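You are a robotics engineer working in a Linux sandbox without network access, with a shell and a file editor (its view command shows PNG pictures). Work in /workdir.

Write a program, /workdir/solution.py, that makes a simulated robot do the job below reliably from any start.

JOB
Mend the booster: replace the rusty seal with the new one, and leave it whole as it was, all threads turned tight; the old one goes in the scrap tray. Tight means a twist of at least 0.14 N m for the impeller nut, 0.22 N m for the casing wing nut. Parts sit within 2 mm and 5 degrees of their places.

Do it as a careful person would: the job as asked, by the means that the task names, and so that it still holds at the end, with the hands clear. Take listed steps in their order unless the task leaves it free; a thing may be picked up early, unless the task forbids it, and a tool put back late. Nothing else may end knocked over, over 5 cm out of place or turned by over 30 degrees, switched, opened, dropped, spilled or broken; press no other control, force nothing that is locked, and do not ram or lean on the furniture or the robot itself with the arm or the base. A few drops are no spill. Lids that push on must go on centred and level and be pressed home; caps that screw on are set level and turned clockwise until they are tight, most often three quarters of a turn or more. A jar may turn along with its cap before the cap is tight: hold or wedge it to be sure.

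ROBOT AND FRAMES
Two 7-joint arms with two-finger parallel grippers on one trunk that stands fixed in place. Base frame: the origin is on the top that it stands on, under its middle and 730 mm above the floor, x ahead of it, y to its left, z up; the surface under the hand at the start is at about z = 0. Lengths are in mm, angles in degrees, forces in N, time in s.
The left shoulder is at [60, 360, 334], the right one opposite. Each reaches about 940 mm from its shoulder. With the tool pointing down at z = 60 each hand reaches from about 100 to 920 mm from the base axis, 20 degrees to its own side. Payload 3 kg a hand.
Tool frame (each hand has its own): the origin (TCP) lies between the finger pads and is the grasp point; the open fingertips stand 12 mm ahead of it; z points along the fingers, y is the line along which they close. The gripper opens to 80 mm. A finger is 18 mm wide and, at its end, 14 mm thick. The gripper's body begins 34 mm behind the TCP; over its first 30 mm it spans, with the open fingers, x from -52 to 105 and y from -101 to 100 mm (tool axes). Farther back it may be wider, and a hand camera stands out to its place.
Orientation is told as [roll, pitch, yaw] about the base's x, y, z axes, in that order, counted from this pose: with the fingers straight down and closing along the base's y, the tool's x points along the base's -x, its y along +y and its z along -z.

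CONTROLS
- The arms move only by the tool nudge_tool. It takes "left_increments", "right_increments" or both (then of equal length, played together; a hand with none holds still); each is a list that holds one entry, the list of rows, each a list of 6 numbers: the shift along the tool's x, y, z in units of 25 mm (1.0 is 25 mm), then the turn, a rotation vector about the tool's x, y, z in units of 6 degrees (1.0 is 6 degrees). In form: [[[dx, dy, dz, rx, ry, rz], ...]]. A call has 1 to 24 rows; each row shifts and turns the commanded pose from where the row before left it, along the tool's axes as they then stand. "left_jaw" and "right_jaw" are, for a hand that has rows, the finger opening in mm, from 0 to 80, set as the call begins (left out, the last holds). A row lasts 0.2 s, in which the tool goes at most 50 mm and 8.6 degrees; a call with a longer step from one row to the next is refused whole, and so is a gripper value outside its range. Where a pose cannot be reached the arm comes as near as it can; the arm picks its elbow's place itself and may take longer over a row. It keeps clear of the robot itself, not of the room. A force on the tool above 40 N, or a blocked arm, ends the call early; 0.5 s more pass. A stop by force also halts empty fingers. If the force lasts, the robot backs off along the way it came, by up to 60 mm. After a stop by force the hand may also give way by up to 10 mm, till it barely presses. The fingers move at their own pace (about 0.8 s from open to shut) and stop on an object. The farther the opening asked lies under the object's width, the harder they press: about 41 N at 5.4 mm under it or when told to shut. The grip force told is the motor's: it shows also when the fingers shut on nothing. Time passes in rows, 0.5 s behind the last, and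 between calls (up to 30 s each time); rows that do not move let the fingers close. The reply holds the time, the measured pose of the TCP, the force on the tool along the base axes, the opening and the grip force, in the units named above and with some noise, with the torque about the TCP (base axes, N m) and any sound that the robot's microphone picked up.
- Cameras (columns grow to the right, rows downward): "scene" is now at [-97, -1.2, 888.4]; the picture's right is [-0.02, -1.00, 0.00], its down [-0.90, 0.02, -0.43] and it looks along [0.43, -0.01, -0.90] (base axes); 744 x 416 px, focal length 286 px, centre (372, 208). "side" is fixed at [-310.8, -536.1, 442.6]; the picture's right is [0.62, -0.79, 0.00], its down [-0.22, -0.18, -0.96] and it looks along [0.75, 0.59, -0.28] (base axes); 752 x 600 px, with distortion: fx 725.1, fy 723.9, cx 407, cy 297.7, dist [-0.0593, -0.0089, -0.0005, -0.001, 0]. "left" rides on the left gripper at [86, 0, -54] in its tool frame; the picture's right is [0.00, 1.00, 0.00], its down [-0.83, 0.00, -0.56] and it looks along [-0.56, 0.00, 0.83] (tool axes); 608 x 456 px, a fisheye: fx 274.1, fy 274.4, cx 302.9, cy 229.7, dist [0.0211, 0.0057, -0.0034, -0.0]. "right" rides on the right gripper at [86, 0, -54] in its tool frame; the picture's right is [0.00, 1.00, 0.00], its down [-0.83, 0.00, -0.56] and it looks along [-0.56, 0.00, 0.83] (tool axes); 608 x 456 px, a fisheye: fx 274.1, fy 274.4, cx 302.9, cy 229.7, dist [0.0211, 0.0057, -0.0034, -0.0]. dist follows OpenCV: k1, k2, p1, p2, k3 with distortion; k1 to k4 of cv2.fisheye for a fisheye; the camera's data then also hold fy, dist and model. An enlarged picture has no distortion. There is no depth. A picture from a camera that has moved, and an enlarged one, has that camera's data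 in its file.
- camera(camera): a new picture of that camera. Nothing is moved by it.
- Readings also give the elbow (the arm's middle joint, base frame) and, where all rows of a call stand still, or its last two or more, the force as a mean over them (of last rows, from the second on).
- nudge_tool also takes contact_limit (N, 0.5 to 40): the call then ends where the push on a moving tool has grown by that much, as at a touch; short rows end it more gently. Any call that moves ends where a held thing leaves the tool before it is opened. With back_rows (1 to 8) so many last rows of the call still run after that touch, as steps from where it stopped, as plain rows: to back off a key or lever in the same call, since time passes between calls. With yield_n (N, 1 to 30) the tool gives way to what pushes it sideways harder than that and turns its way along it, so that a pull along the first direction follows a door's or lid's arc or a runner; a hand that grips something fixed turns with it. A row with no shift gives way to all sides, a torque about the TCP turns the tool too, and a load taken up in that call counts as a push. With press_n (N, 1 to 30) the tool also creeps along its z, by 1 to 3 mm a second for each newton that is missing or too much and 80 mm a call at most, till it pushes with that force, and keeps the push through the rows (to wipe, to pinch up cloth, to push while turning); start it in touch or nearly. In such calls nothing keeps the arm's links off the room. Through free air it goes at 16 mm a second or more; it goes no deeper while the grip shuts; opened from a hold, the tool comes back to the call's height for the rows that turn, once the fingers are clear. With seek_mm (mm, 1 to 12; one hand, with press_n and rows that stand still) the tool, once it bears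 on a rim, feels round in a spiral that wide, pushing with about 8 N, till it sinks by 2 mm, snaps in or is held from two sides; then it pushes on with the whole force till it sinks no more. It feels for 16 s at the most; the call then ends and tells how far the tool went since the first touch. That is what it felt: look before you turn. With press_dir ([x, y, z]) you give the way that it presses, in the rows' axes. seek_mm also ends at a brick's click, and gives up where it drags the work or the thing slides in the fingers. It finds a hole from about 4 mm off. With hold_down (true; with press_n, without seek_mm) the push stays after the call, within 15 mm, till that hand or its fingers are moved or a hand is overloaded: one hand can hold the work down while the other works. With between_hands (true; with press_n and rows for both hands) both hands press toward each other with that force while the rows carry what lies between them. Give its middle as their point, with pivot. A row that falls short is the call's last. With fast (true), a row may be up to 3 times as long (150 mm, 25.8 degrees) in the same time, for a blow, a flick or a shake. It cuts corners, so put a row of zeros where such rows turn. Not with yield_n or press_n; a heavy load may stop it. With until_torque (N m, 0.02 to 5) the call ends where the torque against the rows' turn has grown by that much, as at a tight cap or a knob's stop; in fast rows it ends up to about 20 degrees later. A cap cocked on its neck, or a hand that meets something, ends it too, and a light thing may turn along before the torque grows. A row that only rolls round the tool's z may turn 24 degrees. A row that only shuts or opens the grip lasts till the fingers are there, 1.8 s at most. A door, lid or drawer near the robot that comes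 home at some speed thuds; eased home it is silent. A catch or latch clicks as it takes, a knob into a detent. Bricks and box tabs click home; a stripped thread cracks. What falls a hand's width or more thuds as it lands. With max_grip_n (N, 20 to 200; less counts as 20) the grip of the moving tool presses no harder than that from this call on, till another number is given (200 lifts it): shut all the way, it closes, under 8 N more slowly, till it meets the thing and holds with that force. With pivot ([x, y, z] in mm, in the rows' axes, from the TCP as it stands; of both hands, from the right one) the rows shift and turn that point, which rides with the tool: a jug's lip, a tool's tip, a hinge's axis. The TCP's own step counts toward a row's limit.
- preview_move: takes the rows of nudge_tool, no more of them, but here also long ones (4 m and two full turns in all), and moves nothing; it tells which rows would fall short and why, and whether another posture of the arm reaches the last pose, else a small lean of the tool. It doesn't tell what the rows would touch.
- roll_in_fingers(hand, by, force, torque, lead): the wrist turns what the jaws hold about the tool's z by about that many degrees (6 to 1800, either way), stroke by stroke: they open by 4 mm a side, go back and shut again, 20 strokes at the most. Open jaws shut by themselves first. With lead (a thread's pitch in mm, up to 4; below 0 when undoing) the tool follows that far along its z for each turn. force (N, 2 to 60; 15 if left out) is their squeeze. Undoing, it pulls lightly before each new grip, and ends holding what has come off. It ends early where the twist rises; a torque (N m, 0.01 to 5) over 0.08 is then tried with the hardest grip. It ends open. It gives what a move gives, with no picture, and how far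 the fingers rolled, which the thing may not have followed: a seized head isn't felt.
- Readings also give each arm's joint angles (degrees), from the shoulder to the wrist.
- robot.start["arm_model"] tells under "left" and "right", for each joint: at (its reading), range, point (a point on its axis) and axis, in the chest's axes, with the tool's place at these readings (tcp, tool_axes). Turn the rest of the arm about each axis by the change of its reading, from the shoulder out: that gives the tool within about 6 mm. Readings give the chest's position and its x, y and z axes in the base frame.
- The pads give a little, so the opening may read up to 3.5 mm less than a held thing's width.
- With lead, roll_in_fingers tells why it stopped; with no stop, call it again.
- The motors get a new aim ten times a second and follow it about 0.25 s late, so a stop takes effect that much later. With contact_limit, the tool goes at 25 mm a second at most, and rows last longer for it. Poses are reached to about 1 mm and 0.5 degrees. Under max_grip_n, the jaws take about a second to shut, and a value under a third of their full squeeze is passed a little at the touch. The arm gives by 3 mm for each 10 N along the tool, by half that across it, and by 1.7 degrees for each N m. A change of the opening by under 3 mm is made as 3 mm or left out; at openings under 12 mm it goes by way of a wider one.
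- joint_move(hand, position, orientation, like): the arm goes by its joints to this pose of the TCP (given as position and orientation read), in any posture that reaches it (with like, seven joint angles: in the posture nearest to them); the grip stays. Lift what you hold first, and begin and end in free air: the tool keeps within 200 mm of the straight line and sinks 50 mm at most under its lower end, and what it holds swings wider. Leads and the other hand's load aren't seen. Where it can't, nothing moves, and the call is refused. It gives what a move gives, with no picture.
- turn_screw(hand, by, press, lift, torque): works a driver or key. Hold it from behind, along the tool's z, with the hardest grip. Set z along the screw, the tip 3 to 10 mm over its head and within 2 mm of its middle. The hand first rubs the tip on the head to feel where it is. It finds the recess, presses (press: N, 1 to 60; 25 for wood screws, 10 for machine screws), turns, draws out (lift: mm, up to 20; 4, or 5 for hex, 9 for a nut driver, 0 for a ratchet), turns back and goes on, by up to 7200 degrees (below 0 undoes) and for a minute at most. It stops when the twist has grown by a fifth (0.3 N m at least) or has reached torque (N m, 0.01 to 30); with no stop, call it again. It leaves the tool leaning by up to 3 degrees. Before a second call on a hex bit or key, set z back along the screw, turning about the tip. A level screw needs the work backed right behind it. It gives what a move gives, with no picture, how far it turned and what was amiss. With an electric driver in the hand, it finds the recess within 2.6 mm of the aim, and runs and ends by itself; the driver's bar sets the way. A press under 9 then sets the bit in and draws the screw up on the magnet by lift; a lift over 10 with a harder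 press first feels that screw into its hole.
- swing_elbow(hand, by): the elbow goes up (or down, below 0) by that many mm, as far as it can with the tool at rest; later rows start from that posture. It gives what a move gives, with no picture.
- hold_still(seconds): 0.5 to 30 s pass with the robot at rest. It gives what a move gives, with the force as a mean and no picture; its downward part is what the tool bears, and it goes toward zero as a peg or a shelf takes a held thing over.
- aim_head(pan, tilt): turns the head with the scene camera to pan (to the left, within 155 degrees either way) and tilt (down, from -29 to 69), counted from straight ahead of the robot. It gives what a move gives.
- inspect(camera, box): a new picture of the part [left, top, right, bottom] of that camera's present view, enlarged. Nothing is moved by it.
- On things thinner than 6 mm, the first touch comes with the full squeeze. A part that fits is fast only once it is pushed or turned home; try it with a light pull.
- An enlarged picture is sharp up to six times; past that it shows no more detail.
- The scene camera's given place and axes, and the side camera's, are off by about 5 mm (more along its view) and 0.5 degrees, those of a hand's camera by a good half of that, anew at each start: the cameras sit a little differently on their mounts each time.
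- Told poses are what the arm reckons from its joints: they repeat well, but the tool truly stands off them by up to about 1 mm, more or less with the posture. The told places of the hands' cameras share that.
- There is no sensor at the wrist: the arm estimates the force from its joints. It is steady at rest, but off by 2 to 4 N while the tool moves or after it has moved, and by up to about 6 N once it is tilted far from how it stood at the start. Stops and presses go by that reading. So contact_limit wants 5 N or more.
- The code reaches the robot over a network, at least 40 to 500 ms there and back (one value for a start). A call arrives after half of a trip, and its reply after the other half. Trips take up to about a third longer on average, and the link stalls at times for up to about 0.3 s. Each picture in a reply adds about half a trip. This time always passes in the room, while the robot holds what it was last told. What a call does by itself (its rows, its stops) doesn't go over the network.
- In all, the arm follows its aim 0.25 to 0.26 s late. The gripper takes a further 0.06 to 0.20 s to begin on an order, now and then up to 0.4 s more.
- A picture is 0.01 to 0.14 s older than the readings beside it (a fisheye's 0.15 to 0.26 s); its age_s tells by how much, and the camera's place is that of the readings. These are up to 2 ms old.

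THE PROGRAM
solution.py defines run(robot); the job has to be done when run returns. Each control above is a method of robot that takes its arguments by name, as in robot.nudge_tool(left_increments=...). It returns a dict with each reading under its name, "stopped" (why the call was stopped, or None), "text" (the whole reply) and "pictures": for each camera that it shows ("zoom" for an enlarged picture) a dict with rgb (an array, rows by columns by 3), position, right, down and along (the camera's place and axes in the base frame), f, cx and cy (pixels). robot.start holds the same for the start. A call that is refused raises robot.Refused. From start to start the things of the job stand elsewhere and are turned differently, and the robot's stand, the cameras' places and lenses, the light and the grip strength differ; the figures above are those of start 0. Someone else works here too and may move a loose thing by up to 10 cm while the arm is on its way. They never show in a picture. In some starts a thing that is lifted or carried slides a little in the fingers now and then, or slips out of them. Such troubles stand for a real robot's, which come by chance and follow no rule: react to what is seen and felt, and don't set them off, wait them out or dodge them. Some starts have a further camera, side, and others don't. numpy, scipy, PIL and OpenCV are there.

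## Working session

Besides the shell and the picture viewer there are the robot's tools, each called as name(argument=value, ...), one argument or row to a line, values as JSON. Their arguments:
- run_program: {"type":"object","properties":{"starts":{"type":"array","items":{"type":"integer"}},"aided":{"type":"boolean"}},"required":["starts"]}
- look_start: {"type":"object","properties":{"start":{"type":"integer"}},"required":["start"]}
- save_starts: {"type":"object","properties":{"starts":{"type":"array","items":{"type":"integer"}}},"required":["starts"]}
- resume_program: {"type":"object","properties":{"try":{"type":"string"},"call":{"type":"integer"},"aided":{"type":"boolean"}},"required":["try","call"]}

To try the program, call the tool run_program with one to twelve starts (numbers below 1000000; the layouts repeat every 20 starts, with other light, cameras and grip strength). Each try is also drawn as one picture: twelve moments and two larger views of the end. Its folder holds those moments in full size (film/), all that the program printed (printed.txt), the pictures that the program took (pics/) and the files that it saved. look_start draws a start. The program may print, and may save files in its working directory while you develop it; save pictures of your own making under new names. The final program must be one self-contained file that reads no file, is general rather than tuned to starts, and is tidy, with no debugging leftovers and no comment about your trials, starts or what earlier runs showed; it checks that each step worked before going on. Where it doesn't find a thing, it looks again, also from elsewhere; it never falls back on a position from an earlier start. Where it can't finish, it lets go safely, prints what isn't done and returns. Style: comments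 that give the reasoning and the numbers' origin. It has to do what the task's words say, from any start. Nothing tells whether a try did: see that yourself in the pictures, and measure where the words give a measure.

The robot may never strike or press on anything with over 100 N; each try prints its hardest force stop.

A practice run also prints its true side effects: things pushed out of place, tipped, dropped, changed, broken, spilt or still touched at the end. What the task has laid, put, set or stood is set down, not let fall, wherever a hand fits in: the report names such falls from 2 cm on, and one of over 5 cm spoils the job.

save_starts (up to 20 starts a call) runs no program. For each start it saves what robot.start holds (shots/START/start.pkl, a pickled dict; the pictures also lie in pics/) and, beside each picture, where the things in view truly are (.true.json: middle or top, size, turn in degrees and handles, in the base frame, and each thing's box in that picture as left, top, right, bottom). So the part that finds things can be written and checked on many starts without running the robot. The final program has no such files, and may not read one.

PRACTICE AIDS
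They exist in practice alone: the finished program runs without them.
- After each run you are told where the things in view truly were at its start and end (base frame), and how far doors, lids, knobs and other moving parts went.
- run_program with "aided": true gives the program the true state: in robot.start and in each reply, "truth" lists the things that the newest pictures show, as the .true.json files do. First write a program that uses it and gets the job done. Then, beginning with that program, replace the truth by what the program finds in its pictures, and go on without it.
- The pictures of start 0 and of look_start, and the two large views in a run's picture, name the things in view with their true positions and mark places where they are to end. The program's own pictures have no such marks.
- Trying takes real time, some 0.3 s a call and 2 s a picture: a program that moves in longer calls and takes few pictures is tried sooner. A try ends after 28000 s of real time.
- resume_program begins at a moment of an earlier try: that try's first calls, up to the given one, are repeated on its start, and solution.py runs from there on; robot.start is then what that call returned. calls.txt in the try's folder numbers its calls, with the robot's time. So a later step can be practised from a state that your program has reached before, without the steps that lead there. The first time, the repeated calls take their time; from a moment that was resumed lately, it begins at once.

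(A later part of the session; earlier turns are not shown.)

```bash
cd /workdir && ls src dev && wc -l src/*.py && cat dev/mk.sh dev/final.sh dev/full.py dev/t43.py dev/ed.py
```

```text
dev:
bak
base.py
devtools.py
ed.py
fall.py
final.sh
fstat.py
full.py
lay.py
lint.py
map.py
mk.sh
mont.py
off.py
plansim.py
ps.sh
rescuesim.py
rm.sh
roommap.py
rs.sh
showfall.py
sl.sh
slips.py
spyjob.py
t10.py
t11.py
t12.py
t13.py
t20.py
t21.py
t30.py
t31.py
t32.py
t33.py
t34.py
t35.py
t37.py
t38.py
t39.py
t40.py
t41.py
t42.py
t43.py
t9.py
tw.py

src:
10_head.py
20_arm.py
30_vision.py
40_parts.py
50_coarse.py
60_bench.py
70_hand.py
80_job.py
   58 src/10_head.py
  193 src/20_arm.py
  293 src/30_vision.py
  290 src/40_parts.py
   49 src/50_coarse.py
  162 src/60_bench.py
  478 src/70_hand.py
  398 src/80_job.py
 1921 total
#!/bin/bash
# mk.sh test.py [state.pkl ...]   (the state whose aim is nearest to the resumed pose is used)
cd /workdir
T=$1; shift
{ cat src/*.py dev/devtools.py dev/spyjob.py
if [ -n "$1" ]; then python3 - "$@" <<'PY'
import sys,pickle,base64,zlib,numpy as np
S=[]
for f in sys.argv[1:]:
    s=pickle.load(open(f,'rb'))
    s['lens']=dict(s['lens']); s['lens']['rgb']=np.zeros(np.shape(s['lens']['rgb'])[:2]+(3,),np.uint8); S.append(s)
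print('STATE = %r'%base64.b64encode(zlib.compress(pickle.dumps(S))).decode())
PY
fi
cat $T; } > solution.py; python3 -m py_compile solution.py && python3 -m pyflakes solution.py 2>/dev/null | head
cd /workdir; python3 - <<'PY'
import glob
open('solution.py','w').write('\n\n\n'.join(open(f).read().strip('\n') for f in sorted(glob.glob('src/*.py')))+'\n')
PY
python3 -m py_compile solution.py; wc -l solution.py
def run(robot):
    dev_job(robot).mend()
def run(robot):
    job = load_job(robot)
    part = [p for p in PARTS if p.fallen][0]
    step = job.scrap if part is OLD_SEAL else job.install if OLD_SEAL.where[2] < 50 else job.remove
    steps = job.plan(); steps = steps[[s[1:] for s in steps].index((step, part)):]
    try:
        for s in steps[:STEPS]: job.persist(*s[1:]); print('DONE', s[0], s[2].name, SPY.n)
    except Trouble as e: print('TROUBLE', e)
    job.withdraw()
STEPS = 4
J='/workdir/src/80_job.py';H='/workdir/src/70_hand.py';P='/workdir/src/40_parts.py';A='/workdir/src/20_arm.py';V='/workdir/src/30_vision.py';B='/workdir/src/60_bench.py';C='/workdir/src/50_coarse.py'
def sub(f,a,b):
    s=open(f).read();assert s.count(a)==1,(f,a,s.count(a));open(f,'w').write(s.replace(a,b))
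def cut(f,a,b,new):
    s=open(f).read();i=s.index(a);j=s.index(b,i) if b else len(s);open(f,'w').write(s[:i]+new+s[j:])
```

```bash
cd /workdir && cat src/10_head.py src/20_arm.py
```

```text
"""Replace the rusty shaft seal of the booster pump.

The leaflet shows the stack on the upright motor: seal, spacer, impeller and impeller nut on the
shaft, and the casing over them, held by two wing nuts. The pump is fixed to the bench, so the right
arm does all the work and the left one keeps out of its way.

Lengths are in mm, angles in degrees, forces in N and torques in N m, in the base frame unless said
otherwise. A hand's pose is [x, y, z, yaw, lean]. A thing's `where` is [x, y, z, yaw, tilt about x,
tilt about y], taken at the middle of its foot. The parts' sizes were measured in enlarged pictures.
"""
import contextlib
import functools
import itertools
import math
import operator
from dataclasses import dataclass
from typing import Callable

import cv2
import numpy as np
from scipy.optimize import least_squares
from scipy.spatial.transform import Rotation

FIRST = operator.itemgetter(0)  # entries are ranked by the score that they begin with


class Trouble(Exception):
    """A step can't be finished."""


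class Mishap(Trouble):
    """A step went wrong in a way that another try may mend."""


def spin(degrees):
    """Rotation about the vertical."""
    c, s = math.cos(math.radians(degrees)), math.sin(math.radians(degrees))
    return np.array([[c, -s, 0.0], [s, c, 0.0], [0.0, 0.0, 1.0]])


def wrap(degrees, period=360.0):
    """The equivalent angle that lies nearest to zero."""
    return (degrees + period / 2) % period - period / 2


def gap(a, b):
    """Distance seen from above."""
    return math.hypot(a[0] - b[0], a[1] - b[1])


def bearing(origin, point):
    return math.degrees(math.atan2(point[1] - origin[1], point[0] - origin[0]))


def upright(point, z=0.0, yaw=0.0):
    return np.array([point[0], point[1], z, yaw, 0.0, 0.0])


# ------------------------------------------------------------------ the arms

DOWN = np.diag([-1.0, 1.0, -1.0])  # tool axes at roll = pitch = yaw = 0
FINGERTIP = 12.4  # the fingertips' lead over the TCP
WRIST = 207.0  # from the TCP back to the wrist's bend, by the arm's model
FOLDED = 305.0  # with the wrist nearer to its shoulder, seen from above, the elbow swings out and down
STRETCHED = 785.0  # the farthest that the wrist gets with the hand pointing down
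TRAVEL = 215.0  # TCP height at which the empty hand passes over the pump, even with its casing askew
STILL = [[0.0] * 6]  # a row that doesn't move
SWING, ROLL = 7.5, 23.0  # a row may turn by 8.6, or by 24 if only about the fingers' own axis


def tool_axes(yaw, lean=0.0):
    """Tool axes as columns. A positive lean moves the wrist toward the camera's side."""
    return spin(yaw) @ DOWN @ Rotation.from_euler('y', -lean, degrees=True).as_matrix()


def pose(point, z, yaw, lean=0.0):
    return np.array([point[0], point[1], z, yaw, lean], float)


def backed(target, distance):
    """The pose drawn back along its own fingers."""
    return target - np.append(tool_axes(*target[3:])[:, 2] * distance, [0, 0])


def aloft(target, height=TRAVEL):
    """The pose drawn back to that height, or straight up if the fingers lie too flat for that."""
    rise = max(height - target[2], 0)
    if abs(target[4]) > 42:
        return target + [0, 0, rise, 0, 0]
    return backed(target, rise / math.cos(math.radians(target[4])))


def between(start, targets, step, turn=SWING):
    """Poses from `start` through the targets, at most `step` mm and `turn` degrees apart."""
    poses = []
    for target in targets:
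        change = target - start
        count = math.ceil(max(np.linalg.norm(change[:3]) / step, np.linalg.norm(change[3:]) / turn))
        poses += [start + change * (i + 1) / count for i in range(count)]
        start = target
    return poses or [start]


class Arm:
    """One arm. Rows are relative to a commanded pose that can't be read, so it is tracked in `aim`."""

    def __init__(self, robot, side):
        self.robot, self.side = robot, side
        self.shoulder = np.array(robot.start['arm_model'][side]['point'][0][:2])
        self.read(robot.start)
        self.rebase()

    def read(self, reply):
        self.position = np.array(reply[self.side + '_position'], float)
        angles = reply[self.side + '_orientation']
        self.axes = Rotation.from_euler('xyz', angles, degrees=True).as_matrix() @ DOWN
        self.force = np.array(reply[self.side + '_ft_force'], float)
        self.twist = reply[self.side + '_moment'][2]
        self.opening = reply[self.side + '_opening']
        self.elbow = np.array(reply[self.side + '_elbow'], float)
        self.joints = reply[self.side + '_joint angles']
        self.stop = reply['stopped'] or ''

    def measured(self):
        """The hand's pose. Its yaw counts on past 180, as the last joint does."""
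        closing = self.axes[:, 1]
        yaw = math.degrees(math.atan2(-closing[0], closing[1]))
        lean = -math.degrees(math.asin(self.axes[2, 0]))
        rough = bearing(self.shoulder, self.position) - self.joints[6]
        return np.array([*self.position, rough + wrap(yaw - rough), lean])

    def rebase(self):
        """Take the measured pose for the commanded one: true in free air and after a stop."""
        self.aim, self.aim_axes = self.measured(), self.axes

    def middle_yaw(self, point):
        """The hand's yaw over a point when the last joint is mid-range; it has 164 either way."""
        return bearing(self.shoulder, point) + 45

    def span(self, there):
        """From the shoulder to the wrist, seen from above."""
        return gap(backed(there, WRIST), self.shoulder)

    def can_lean(self, point, yaw, lean):
        """Low over the bench the wrist is about straight, so it can't lean toward the shoulder."""
        return not lean or abs(wrap(yaw + 180 * (lean > 0) - bearing(self.shoulder, point))) <= 140

    def unfolded(self, there):
        """The pose moved straight away from the shoulder, as far as the elbow needs to stay up."""
        outward = spin(bearing(self.shoulder, backed(there, WRIST)))[:, 0]
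        return there + [*outward * max(FOLDED + 3 - self.span(there), 0), 0, 0]

    def rows(self, poses):
        """The steps to these poses, in the robot's units of 25 mm and 6 degrees."""
        rows, axes, place = [], self.aim_axes, self.aim[:3]
        for there in poses:
            turned = tool_axes(*there[3:])
            turn = Rotation.from_matrix(axes.T @ turned).as_rotvec(degrees=True)
            rows.append([*(axes.T @ (there[:3] - place) / 25), *(turn / 6)])
            axes, place = turned, there[:3]
        return np.array(rows).tolist()

    def play(self, rows, jaw=None, **options):
        """Send rows, 24 to a call. False if they were cut short."""
        if jaw is not None:
            options[self.side + '_jaw'] = float(np.clip(jaw, 0, 80))
        for i in range(0, len(rows), 24):
            options[self.side + '_increments'] = [rows[i:i + 24]]
            reply = self.robot.nudge_tool(**options)
            self.read(reply)
            if 'out of reach' in reply['text'] and not self.stop:
                self.stop = 'out of reach'
            if "on the row's line" in self.stop:  # a touch; it is only ever sought straight ahead
                ahead = self.aim_axes @ rows[i][:3] / np.linalg.norm(rows[i][:3])
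                self.aim[:3] += ahead * (ahead @ (self.position - self.aim[:3]))
            elif self.stop:
                self.rebase()
            if self.stop:
                return False
        return True

    def go(self, *targets, step=40.0, rest=0, jaw=None, **options):
        """Move through the poses and stand for `rest` rows. False if stopped on the way."""
        rows = self.rows(between(self.aim, targets, step))
        arrived = self.play(rows + STILL * rest, jaw, **options)
        if arrived:
            self.aim, self.aim_axes = targets[-1].copy(), tool_axes(*targets[-1][3:])
        return arrived

    def twirl(self, *moves, jaw=None, lead_in=(), **options):
        """Make moves (rows, turn, rise) about and along the fingers' own axis. False if stopped."""
        rows = [[0.0, 0.0, -rise / count / 25, 0.0, 0.0, -turn / count / 6]
                for count, turn, rise in moves for _ in range(count)]
        arrived = self.play([*lead_in, *np.array(rows).tolist()], jaw, **options)
        if arrived:
            _, turn, rise = np.sum(moves, axis=0)
            self.aim = self.aim + [*(-rise * self.aim_axes[:, 2]), turn, 0]
            self.aim_axes = self.aim_axes @ spin(-turn)
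        return arrived

    def settle(self, target):
        """Go to a near pose in free air and take out the tracking's drift."""
        for _ in range(3):
            if not self.go(target, step=10, rest=1):
                return False
            self.trim(0.7)
            if np.abs(self.position - target[:3]).max() < 0.4:
                break
        return True

    def trim(self, gain):
        """In free air, put a share of the miss down to drift; the rest is the arm's scatter of 0.3 mm."""
        self.aim[:3] += gain * (self.position - self.aim[:3])

    def raised(self, rise):
        return self.aim + [0, 0, rise, 0, 0]

    def jaws(self, opening):
        self.play(STILL, opening)

    def raise_elbow(self):
        """Left to itself the elbow drifts sideways, and the forearm would sweep where it isn't expected."""
        aside = ((self.elbow[:2] - self.shoulder) @ spin(bearing(self.shoulder, self.position))[:2, :2])[1]
        if abs(aside) > 25:
            self.read(self.robot.swing_elbow(hand=self.side, by=200))

    def untwist(self):
        """With the upper arm upright, joints 1 and 3 can wind against each other unseen."""
        turn = Rotation.from_matrix(tool_axes(*self.aim[3:]) @ DOWN).as_euler('xyz', degrees=True)
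        for _ in range(3):
            if abs(self.joints[2]) < 75:
                return
            like = self.joints + np.sign(self.joints[2]) * np.array([60, 0, -60, 0, 0, 0, 0])
            try:
                self.read(self.robot.joint_move(hand=self.side, position=self.aim[:3].tolist(),
                                                orientation=turn.tolist(), like=like.tolist()))
            except self.robot.Refused:
                return  # a wound posture still works; it only leaves less range
            self.rebase()

    def can_reach(self, *targets):
        """The robot's own verdict on a way; it knows its joints, its trunk and the other arm."""
        poses = between(self.aim, targets, 10, 3)
        if not all(min(FOLDED, self.span(self.aim) - 1) <= self.span(there) <= STRETCHED for there in poses):
            return False
        picks = np.linspace(len(poses) - 1, 0, 24, endpoint=False)[::-1]  # one call's worth
        rows = self.rows(poses[round(i)] for i in picks)
        reply = self.robot.preview_move(**{self.side + '_increments': [rows]})
        return 'every row is in reach' in reply['text']
```

```bash
cd /workdir && cat src/70_hand.py
```

```text
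# ------------------------------------------------------------------ finding and handling

SEEN = 0.55  # share of an outline on edges from which a part counts as found
LEANS = (0, 12, 24, 35, -12, -24, 40)
SLANTS = (0, 12, 24, 35, -15, -30, -45)  # leans for what has fallen
ASIDES = (0, -10, 10, -20, 20)  # how far a finger may draw it in
THINNEST = 2.0  # a wing is 4 thick, and the pads give


def stilt(lean):
    """How high the TCP has to stay over a top: the hand's lowest corner is a fingertip's or the bracket's."""
    corners = np.array([(9, 0, FINGERTIP), (-9, 0, FINGERTIP), (105, 0, -57), (-52, 0, -43)])
    return (-corners @ tool_axes(0, lean)[2] + [0, 0, 3, 3]).max()


def grip_height(part, lean):
    return max(part.grip + 9.5 * abs(math.sin(math.radians(lean))), stilt(lean))


class Hand:
    """Finds, takes and sets down parts with the right arm.

    `hold` is the held part's foot in the tool's axes, then the part's yaw less the hand's, and the
    lean at which the part hangs upright.
    """

    def __init__(self, robot):
        self.robot = robot
        self.arm = Arm(robot, 'right')
        self.camera = HandCamera(robot, self.arm)
        self.bench = Bench(self.arm.shoulder)
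        self.held = self.hold = None

    # -- moving

    def height(self):
        """Of the TCP on its ways. A part is carried just over the studs, so that it can't fall far."""
        part = self.held
        return STUD_TOP + 15 + part.grip + part.fallen * part.radius / 2 if part else TRAVEL

    def move(self, *targets, **options):
        """As Arm.go, with an eye on the held part: without it the fingers shut further."""
        part, arrived = self.held, self.arm.go(*targets, **options)
        if part and self.arm.opening < (THINNEST if part.fallen else part.width - 3):
            self.held, part.where, part.fallen = None, upright(self.arm.position), True
            raise Mishap(f'the {part.name} slipped out of the fingers')
        return arrived

    def follow(self, legs, **options):
        """Go through lists of poses, and set the elbow right after each. False if stopped."""
        for leg in legs:
            if not self.move(*leg, rest=1, **options):
                return False
            self.arm.raise_elbow()
        return True

    def rise(self):
        if self.arm.aim[2] < self.height() - 5:
            self.arm.raise_elbow()
            if not self.follow([[aloft(self.arm.aim, self.height())]]):
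                raise Mishap(f'the arm was stopped as it rose ({self.arm.stop})')
        if not self.held:
            self.arm.untwist()

    def sink(self, target, **options):
        """Go down 60 at a time, since the elbow drifts most there. False if stopped."""
        return self.follow([[stage] for stage in between(self.arm.aim, [target], 60)], **options)

    def travel(self, target, jaw=None):
        """Go to a pose by a free way, the last of it, downward, at half speed."""
        arm = self.arm
        self.rise()
        boxes = hand_boxes(max(arm.opening, jaw or 0), self.held)
        way = self.way(aloft(target, self.height()), boxes, self.bench.cloud())
        if way is None:
            self.bench.barred.append(target)
            raise Mishap('the hand finds no free way')
        if not (self.follow([way], jaw=jaw) and (target[2] >= way[-1][2] or self.sink(target, step=20))):
            self.bench.barred.append(target)
            raise Mishap(f'the arm was stopped on its way ({arm.stop})')
        arm.trim(0.6)

    def way(self, target, boxes, cloud, margin=0):
        """Up, across and down along the fingers; by way of the pump, or over the leaflet, if need be."""
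        low = self.height()
        start, end = aloft(self.arm.aim, low), aloft(target, low)
        over_pump = pose(self.bench.pump, low, (start[3] + end[3]) / 2)
        least = min(0, margin, self.bench.clearance([start], boxes, cloud) - 1)
        for z, stops in itertools.product(sorted({low, low + 18, TRAVEL, 290, 350}), ([], [over_pump])):
            corners = [pose(there, max(there[2], z), *there[3:]) for there in (start, *stops, end)]
            across = map(self.arm.unfolded, between(start, corners, 40))
            way = [start, *across, end, target]
            room = self.bench.clearance(between(start, way, 20, 12), boxes, cloud)
            if room > least and self.arm.can_reach(*way):
                return way
        return None

    def choose(self, targets, boxes, cloud, margin):
        """The first of the poses that the hand can get to with that much room to spare, or None."""
        for target in targets:
            if (self.arm.span(target) >= FOLDED + 3 and not self.bench.bars(target)
                    and self.bench.clearance([target], boxes, cloud) >= margin
                    and self.way(target, boxes, cloud, margin)):
                return target
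        return None

    def yaws(self, point, phase=0.0, period=15.0, best=None):
        """The hand's yaws over a point that equal `phase`; first those near `best`, or easy for the wrist."""
        middle = self.arm.middle_yaw(point)
        yaws = middle + wrap(phase - middle, period) + np.arange(-360, 361, period)
        best = middle if best is None else best
        return sorted(yaws[abs(yaws - middle) <= 150], key=lambda yaw: abs(yaw - best))

    def hover(self, point, anew=False):
        """Go where the camera sees a point, as nearly over it as can be. False if there is no such place.

        With `anew` the camera moves by 110 or more, which is base enough to tell depth.
        """
        def lens(there):
            return there[:3] + tool_axes(*there[3:]) @ self.camera.offset

        def sees(there):  # over 45 degrees off the lens's axis, enlarged pictures are smeared
            ray = (point[:3] - lens(there)) @ tool_axes(*there[3:])
            return (ray @ self.camera.mount['along'] > 0.7 * np.linalg.norm(ray)
                    and not (anew and gap(lens(there), lens(self.arm.aim)) < 110))

        # The camera looks back under the hand, so it should be on the side away from the pump.
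        outward = bearing(point, self.bench.pump)
        targets = (pose(place, self.height(), yaw) for place in np.linspace(point[:2], self.bench.pump[:2], 5)
                   for yaw in sorted(self.yaws(place, period=30), key=lambda yaw: abs(wrap(yaw - outward))))
        boxes = hand_boxes(self.arm.opening, self.held)
        target = self.choose(filter(sees, targets), boxes, self.bench.cloud(), MARGIN)
        if target is not None:
            self.travel(target)
        return target is not None

    # -- finding

    def sight(self, part, guess, reach, turn):
        """Look closely for a part near a guess, from where the hand is. Returns its pose or None."""
        view = self.camera.look(guess[:3] + [0, 0, part.height / 2], part.radius + reach + 10)
        where, share = fit(view, part, guess, grid(reach, 0.5), 0.5, turn)
        return where if share >= SEEN else None

    def scan(self, part, middle):
        """The same as far as someone may move it. That picture is coarse, so likenesses get a second look."""
        view = self.camera.look(middle[:3], part.radius + 120)
        shifts = grid(110, 1.8)
        known = [other.where for other in PARTS if other is not part and other.where is not None]
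        for _ in range(3):
            for where in known:
                shifts = shifts[np.linalg.norm(middle[:2] + shifts[:, :2] - where[:2], axis=1) > 18]
            likeness, share = fit(view, part, middle, shifts, 1.8, 180)
            where = self.sight(part, likeness, 5, 15) if share > SEEN else None
            if where is not None:
                return where
            known = [likeness]
        return None

    def two_views(self, point, radius):
        """Pictures of a place from two sides, or none if the hand can't get there."""
        views = []
        with contextlib.suppress(Mishap):
            while len(views) < 2 and self.hover(point, anew=bool(views)):
                views.append(self.camera.look(point, radius))
        return views if len(views) == 2 else []

    def suspects(self, part):
        """Places where a fallen part's middle may be: likely ones ever farther round, then doubtful ones."""
        bench, level, doubtful = self.bench, max((part.height + part.width) / 4, 10), []
        last, top = upright(part.where, level)[:3], bench.pump[:3] + [0, 0, 120]
        # Over the pump it is mostly caught by the tip of its own shaft or stud.
        yield upright(bench.seat(part), 140 if part.side else 123)[:3] if gap(last, top) < 70 else last
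        stations = [top] + bench.stations(last, 115)
        for station in sorted(stations, key=lambda spot: gap(spot, last) - spot[2] / 2):
            if station is top:
                radius, shifts = 100, np.concatenate([grid(75, 3) + [0, 0, z] for z in range(-30, 31, 5)])
            else:
                radius, shifts = 130, grid(110, 2.5)
            places, views = bench.vacant(station + shifts, part), self.two_views(station, radius)
            if not views or not len(places):
                continue
            for rank, (score, place) in enumerate(blobs(views, part, places)):
                if score > 0.28 and rank < 4:
                    yield place
                else:
                    doubtful.append((score, place))
        for _, place in sorted(doubtful, key=FIRST, reverse=True)[:40]:
            yield place

    def hunt(self, part):
        """The pose of a part that may lie anywhere and anyhow."""
        reach, tried = 20 if part.radius > 20 else 10, []  # how far a patch of colour may be off its middle
        for place in self.suspects(part):
            if all(np.linalg.norm(place - other) > reach / 2 for other in tried):
                tried.append(place)
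                views = self.two_views(place, min(part.radius, 42) + reach + 8)
                where, share = fit_fallen(views, part, place, reach) if views else (None, 0)
                if share >= part.proof and not self.bench.explains(part, where):
                    return where
        raise Trouble(f"the {part.name} isn't to be seen anywhere")

    def find(self, part):
        """Look where the part stood and round that place; hunt for it if it isn't there or has fallen."""
        last, where = upright(part.where, 0, part.where[3]), None
        if not part.fallen and on_bench(part.where) and self.hover(last):
            where = self.sight(part, last, 15, 30)
            where = self.scan(part, last) if where is None else where
        if where is None:
            part.where = self.hunt(part)
            if np.hypot(*part.where[4:]) < 15 and part.where[2] < 8 and gap(part.where, self.bench.tray) > 60:
                where = self.sight(part, upright(part.where), 4, 180)
        part.fallen = where is None
        part.where = part.where if part.fallen else where

    def find_tray(self):
        """Look where the tray was, and then ever farther round that place."""
        last = self.bench.tray[:3]
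        for station in [last] + sorted(self.bench.stations(last, 150), key=lambda spot: gap(spot, last)):
            if self.hover(station, anew=station is not last):
                score, where = spot_tray(self.camera.look(station, 190), station, 130)
                if score > SPOTTED:
                    self.bench.tray = where
                    return
        raise Trouble("the scrap tray isn't to be seen")

    # -- taking

    def grips(self, part, leans):
        """Poses for taking a part off the bench. Held as it was set down, it goes back turned as it was."""
        where, best = part.where, None if part.home is None else part.home[3]
        skews = (0, -9, 9, -18, 18, -27, 27) if part.side else (0,)  # wings have 29 of play in the fingers
        for lean, skew in itertools.product(leans, skews):
            for yaw in self.yaws(where, where[3] + skew, part.period or 5, best):
                yield pose(where, where[2] + grip_height(part, lean), yaw, lean)

    def choose_grip(self, part, cloud):
        """Upright if possible, or None. The boxes and balls err on the big side, so at a pinch 2 will do."""
        for leans, margin in (([0], ROOMY), (LEANS, MARGIN), (LEANS, 2)):
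            target = self.choose(self.grips(part, leans), hand_boxes(part.jaw), cloud, margin)
            if target is not None:
                return target
        return None

    def grasp(self, part, target):
        """Come down round a part whose place is known, and shut. True if it is in the fingers."""
        arm = self.arm
        if not (arm.settle(backed(target, min(part.height, 25) + FINGERTIP + 3 - min(part.grip, 15)))
                and arm.go(target, step=3, contact_limit=8)):
            return False
        arm.jaws(0)
        if abs(arm.opening - part.width) > 2:
            arm.jaws(part.jaw)
            return False
        hand = arm.measured()
        offset = (part.where[:3] - hand[:3]) @ tool_axes(*hand[3:])
        self.hold = np.array([offset[0], 0.0, offset[2], part.where[3] - hand[3], hand[4]])
        self.held, part.where = part, None
        return True

    def take(self, part):
        """Take a part off the bench, with the hand upright.

        From a cramped place it is first fetched out with a leaning hand. It may be moved at any
        time, so the hand looks again on its way down.
        """
        for _ in range(7):
            target = self.stand(part)
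            if target[4]:
                self.reserve(part, target[4])
            elif part.home is None:
                part.home = target
            self.travel(backed(target, 50), jaw=part.jaw)
            where = self.sight(part, part.where, 4, 10)
            if where is None:
                continue
            target[:2], target[3] = where[:2], target[3] + wrap(where[3] - part.where[3], 180)
            part.where = where
            if self.grasp(part, target):
                if not target[4]:
                    return
                self.park()
        raise Trouble(f"the {part.name} couldn't be taken")

    def stand(self, part):
        """See to it that a part stands on the bench with room to be taken. Returns the pose for that."""
        for _ in range(7):
            self.find(part)
            target = None if part.fallen else self.choose_grip(part, self.bench.cloud(part))
            if target is not None and (not target[4] or self.has_home(part, target[4])):
                return target
            self.salvage(part)
        raise Trouble(f"the {part.name} couldn't be stood upright")

    # -- picking up what has fallen

    def pinch(self, part, yaw, lean):
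        """A grip on a part as it lies: the pose, the part's width in it, and how poor it is, in degrees."""
        axes = tool_axes(yaw, lean)
        points = hull(part) @ axes
        flanks = [points[side * points[:, 1] > (side * points[:, 1]).max() - 1] for side in (-1, 1)]
        left, right = (flank.mean(0) for flank in flanks)
        skew = math.degrees(math.acos((right - left)[1] / np.linalg.norm(right - left)))
        # The tips go 7 past the flanks. If the bench stops them, their low corner takes the part.
        tcp, lowest = (left + right) / 2 - [0, 0, FINGERTIP - 7], (points @ axes[2]).min() + stilt(lean)
        tcp[0] -= np.sign(lean) * np.clip(lowest - tcp @ axes[2], 0, 4.5)
        tcp[2] += max(lowest - tcp @ axes[2], 0) / axes[2, 2]
        reaches = [(flank - tcp).T for flank in flanks]
        bite = min(np.minimum(FINGERTIP - z, 9 - np.abs(x)).max() for x, _, z in reaches)
        flaw = 2 * skew + np.interp(bite, (1, 3, 5), (99, 10, 0))  # the last 3 of a fingertip are rounded
        return np.array([*axes @ tcp, yaw, lean]), np.ptp(points[:, 1]), flaw

    def rescues(self, part):
        """Ways to pick up a part: (pose, width, leans needed where it is set down). The best come first.

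        From 12 degrees any part rocks gently onto its foot. From over 42 it may fall back, so then
        there must be room to take it again with the opposite lean.
        """
        top, ways = attitude(part.where)[:, 2], []
        for yaw, lean in itertools.product(self.yaws(part.where, bearing((0, 0), top), 10), SLANTS):
            target, width, flaw = self.pinch(part, yaw, lean)
            for final in SLANTS + (-55, -63) if flaw < 45 and self.arm.can_lean(target, yaw, lean) else ():
                upness = tool_axes(yaw, final)[2] @ tool_axes(yaw, lean).T @ top
                tilt = math.degrees(math.acos(np.clip(abs(upness) if part.reversible else upness, -1, 1)))
                leans = (final,) if tilt < 42 else (final, 24 if final <= 0 else -45)
                awkward = 0.2 * (abs(lean) + abs(final)) + stilt(final) / 2  # let go high, it bounces
                cost = np.interp(tilt, (12, 42, 43, 180), (12, 42, 80, 150)) + awkward + flaw
                ways.append((cost, target, width, leans))
        return [way[1:] for way in sorted(ways, key=FIRST)]

    def choose_rescue(self, part):
        """The best of these ways that there is room for, with the opening to use.

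        At a pinch the hand stands aside and one finger draws the part in. Last, it uses up what the
        boxes and balls are oversize by, most with low things: it goes down by feel, so a touch stops it.
        """
        ways, bore = self.rescues(part), hull(part).mean(0)[:2]  # the shaft may be in that
        cloud, slim = (each[np.linalg.norm(each[:, :2] - bore, axis=1) > 6]
                       for each in (self.bench.cloud(part), self.bench.cloud(part, slim=True)))
        slim[slim[:, 2] + slim[:, 3] < 30, 3] -= 3
        has_home = functools.cache(self.has_home)
        for slack, asides, near, margin in ((12, [0], cloud, MARGIN), (8, ASIDES, cloud, 0),
                                            (6, ASIDES, slim, -5.5)):
            tried = set()
            for (centred, width, leans), aside in itertools.product(ways, asides):
                target = centred + [*aside * spin(centred[3])[:, 1], 0, 0]
                jaw = width + slack + 2 * abs(aside)
                if jaw > 80 or tuple(target) in tried:
                    continue
                if self.choose([target], hand_boxes(jaw), near, margin) is None:
                    tried.add(tuple(target))
                elif has_home(part, *leans):
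                    return target, width, jaw, leans
        raise Trouble(f'the hand has no room to take the {part.name}')

    def salvage(self, part):
        """Pick up a part however it lies, and set it down in the open, turned toward upright."""
        arm = self.arm
        part.fallen, part.home = True, None
        target, width, jaw, leans = self.choose_rescue(part)
        self.reserve(part, *leans)
        self.travel(aloft(target), jaw=jaw)
        self.sink(backed(target, -1.5), step=2, contact_limit=8)
        # Fingers that slid over the part would wedge it against the bench, so at first they stop short.
        for opening in (width - 6, 0):
            if arm.position[2] < target[2] + 8 and arm.opening > width - 5:
                arm.jaws(opening)
        if not width - 5 < arm.opening < width + 3:
            self.bench.barred.append(target)
            self.let_go(jaw)
            return
        hand, turned, last = arm.measured(), tool_axes(0, leans[0]), part.where
        hanging = (np.vstack([hull(part), last[:3]]) - hand[:3]) @ tool_axes(*hand[3:]) @ turned.T
        foot = np.array([*hanging.mean(0)[:2], min(hanging[:, 2].min(), -stilt(leans[0]))])
        self.held, self.hold, part.where = part, np.array([*(foot @ turned), 0, leans[0]]), None
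        if not on_bench(last) and not self.move(arm.raised(STUD_TOP + 10 - last[2]), step=4):  # off its shaft
            self.release(last)
            raise Mishap(f'the {part.name} is caught on the pump')
        self.park()
        part.home = None

    # -- holding

    def carried(self):
        """Where the held part should be."""
        hand = self.arm.measured()
        foot = hand[:3] + tool_axes(*hand[3:]) @ self.hold[:3]
        return upright(foot, foot[2], hand[3] + self.hold[3])

    def bring(self, where, yaw, tilt=0.0):
        """The hand's pose that puts the held part's foot at `where`."""
        lean = self.hold[4] + tilt
        return np.array([*(where[:3] - tool_axes(yaw, lean) @ self.hold[:3]), yaw, lean])

    def has_slid(self):
        """True if the held part's outline isn't within 1.7 of where it should be, as the camera sees it."""
        part, expected = self.held, self.carried()
        view = self.camera.look(expected[:3] + [0, 0, part.grip * 0.6], part.radius + 12)
        strokes = outline_at(view, part, expected)
        turns = range(-30, 31, 6) if part.side else [0]  # wings have play between the fingers
        best = search(view, strokes, [expected + [0, 0, 0, turn, 0, 0] for turn in turns], grid(1, 0.5), 0.4)
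        where, share = refine(view, strokes, best[1], np.diag([1, 1, 1, 3, 2, 2]))
        expected[3] = where[3]
        found, due = (view.project(placed(strokes, there).mean(1)) for there in (where, expected))
        return share < 0.45 or np.sqrt(((found - due) ** 2).sum(1).mean()) > 1.7 * view.scale(where[:3])

    # -- setting down

    def set_down(self, target):
        """Lower the held part till it touches, with the hand near that pose; let go and draw back."""
        self.travel(aloft(target, target[2] + 25))
        if self.move(target + [0, 0, 6, 0, 0], step=3, contact_limit=8):
            self.move(target - [0, 0, 4, 0, 0], step=1, contact_limit=6)
        foot = self.carried()
        self.release(upright(foot, 0, foot[3]))

    def release(self, where):
        part, self.held = self.held, None
        part.where = where
        self.let_go(max(part.jaw, self.arm.opening + 8))

    def let_go(self, jaw):
        self.arm.jaws(jaw)
        self.arm.go(aloft(self.arm.aim, self.arm.aim[2] + 30), step=15)
        self.arm.rebase()

    def is_bare(self, home, radius):
        """True if nothing over 4 mm wide lies there; the cracks between the planks are narrower."""
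        spot = np.append(home[:2], 0)
        if not self.hover(spot):
            return False
        view = self.camera.look(spot, radius + 10)
        x, y = np.meshgrid(*[np.arange(-radius, radius, 1.5)] * 2)
        wood = sample(view.paint('wood'), view.project(spot + np.dstack([x, y, 0 * x])))
        other = (wood < 0.5) & (np.hypot(x, y) < radius)
        return cv2.erode(other.astype(np.uint8), np.ones((3, 3), np.uint8)).sum() < 6

    def suits(self, part, home, cloud, *leans):
        """True if there is room for the hand at that home, upright and with these leans.

        A fallen part that is being turned over doesn't stay, so it needs less room.
        """
        boxes, passing = hand_boxes(part.jaw, part), part.fallen and any(leans)
        poses = [pose(home, grip_height(part, lean), home[3], lean) for lean in {0, *leans}]
        if passing and not all(self.arm.can_lean(home, home[3], lean) for lean in leans):
            return False
        return (self.bench.clearance(poses, boxes, cloud) >= (MARGIN if passing else self.bench.room)
                and (passing or not self.bench.hinders(part, home))
                and all(self.choose([there], boxes, cloud, 0) is not None for there in poses))

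    def homes(self, part, *leans):
        """Poses for setting a part aside, at places 40 or more apart."""
        cloud, found = self.bench.cloud(part, homes=True), []
        for spot in self.bench.free_spots(part):
            for yaw in self.yaws(spot, period=10)[:24]:
                home = pose(spot, part.grip, yaw)
                if all(gap(home, other) >= 40 for other in found) and self.suits(part, home, cloud, *leans):
                    found.append(home)
                    yield home

    def has_home(self, part, *leans):
        return next(self.homes(part, *leans), None) is not None

    def reserve(self, part, *leans):
        """See that nothing else lies at a part's home, or else find it another."""
        planned = part.home is not None and self.suits(part, part.home, self.bench.cloud(part), *leans)
        for home in itertools.chain([part.home] if planned else [], self.homes(part, *leans)):
            lies_there = part.where is not None and gap(part.where, home) < 2 * part.radius
            if lies_there or self.is_bare(home, part.radius + 15):
                part.home = home
                return
        raise Trouble(f'there is no free place for the {part.name}')

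    def park(self):
        part = self.held
        if part.home is None or self.bench.bars(self.bring(upright(part.home), part.home[3])):
            self.reserve(part, round(self.hold[4]))
        self.set_down(self.bring(upright(part.home), part.home[3]))
```

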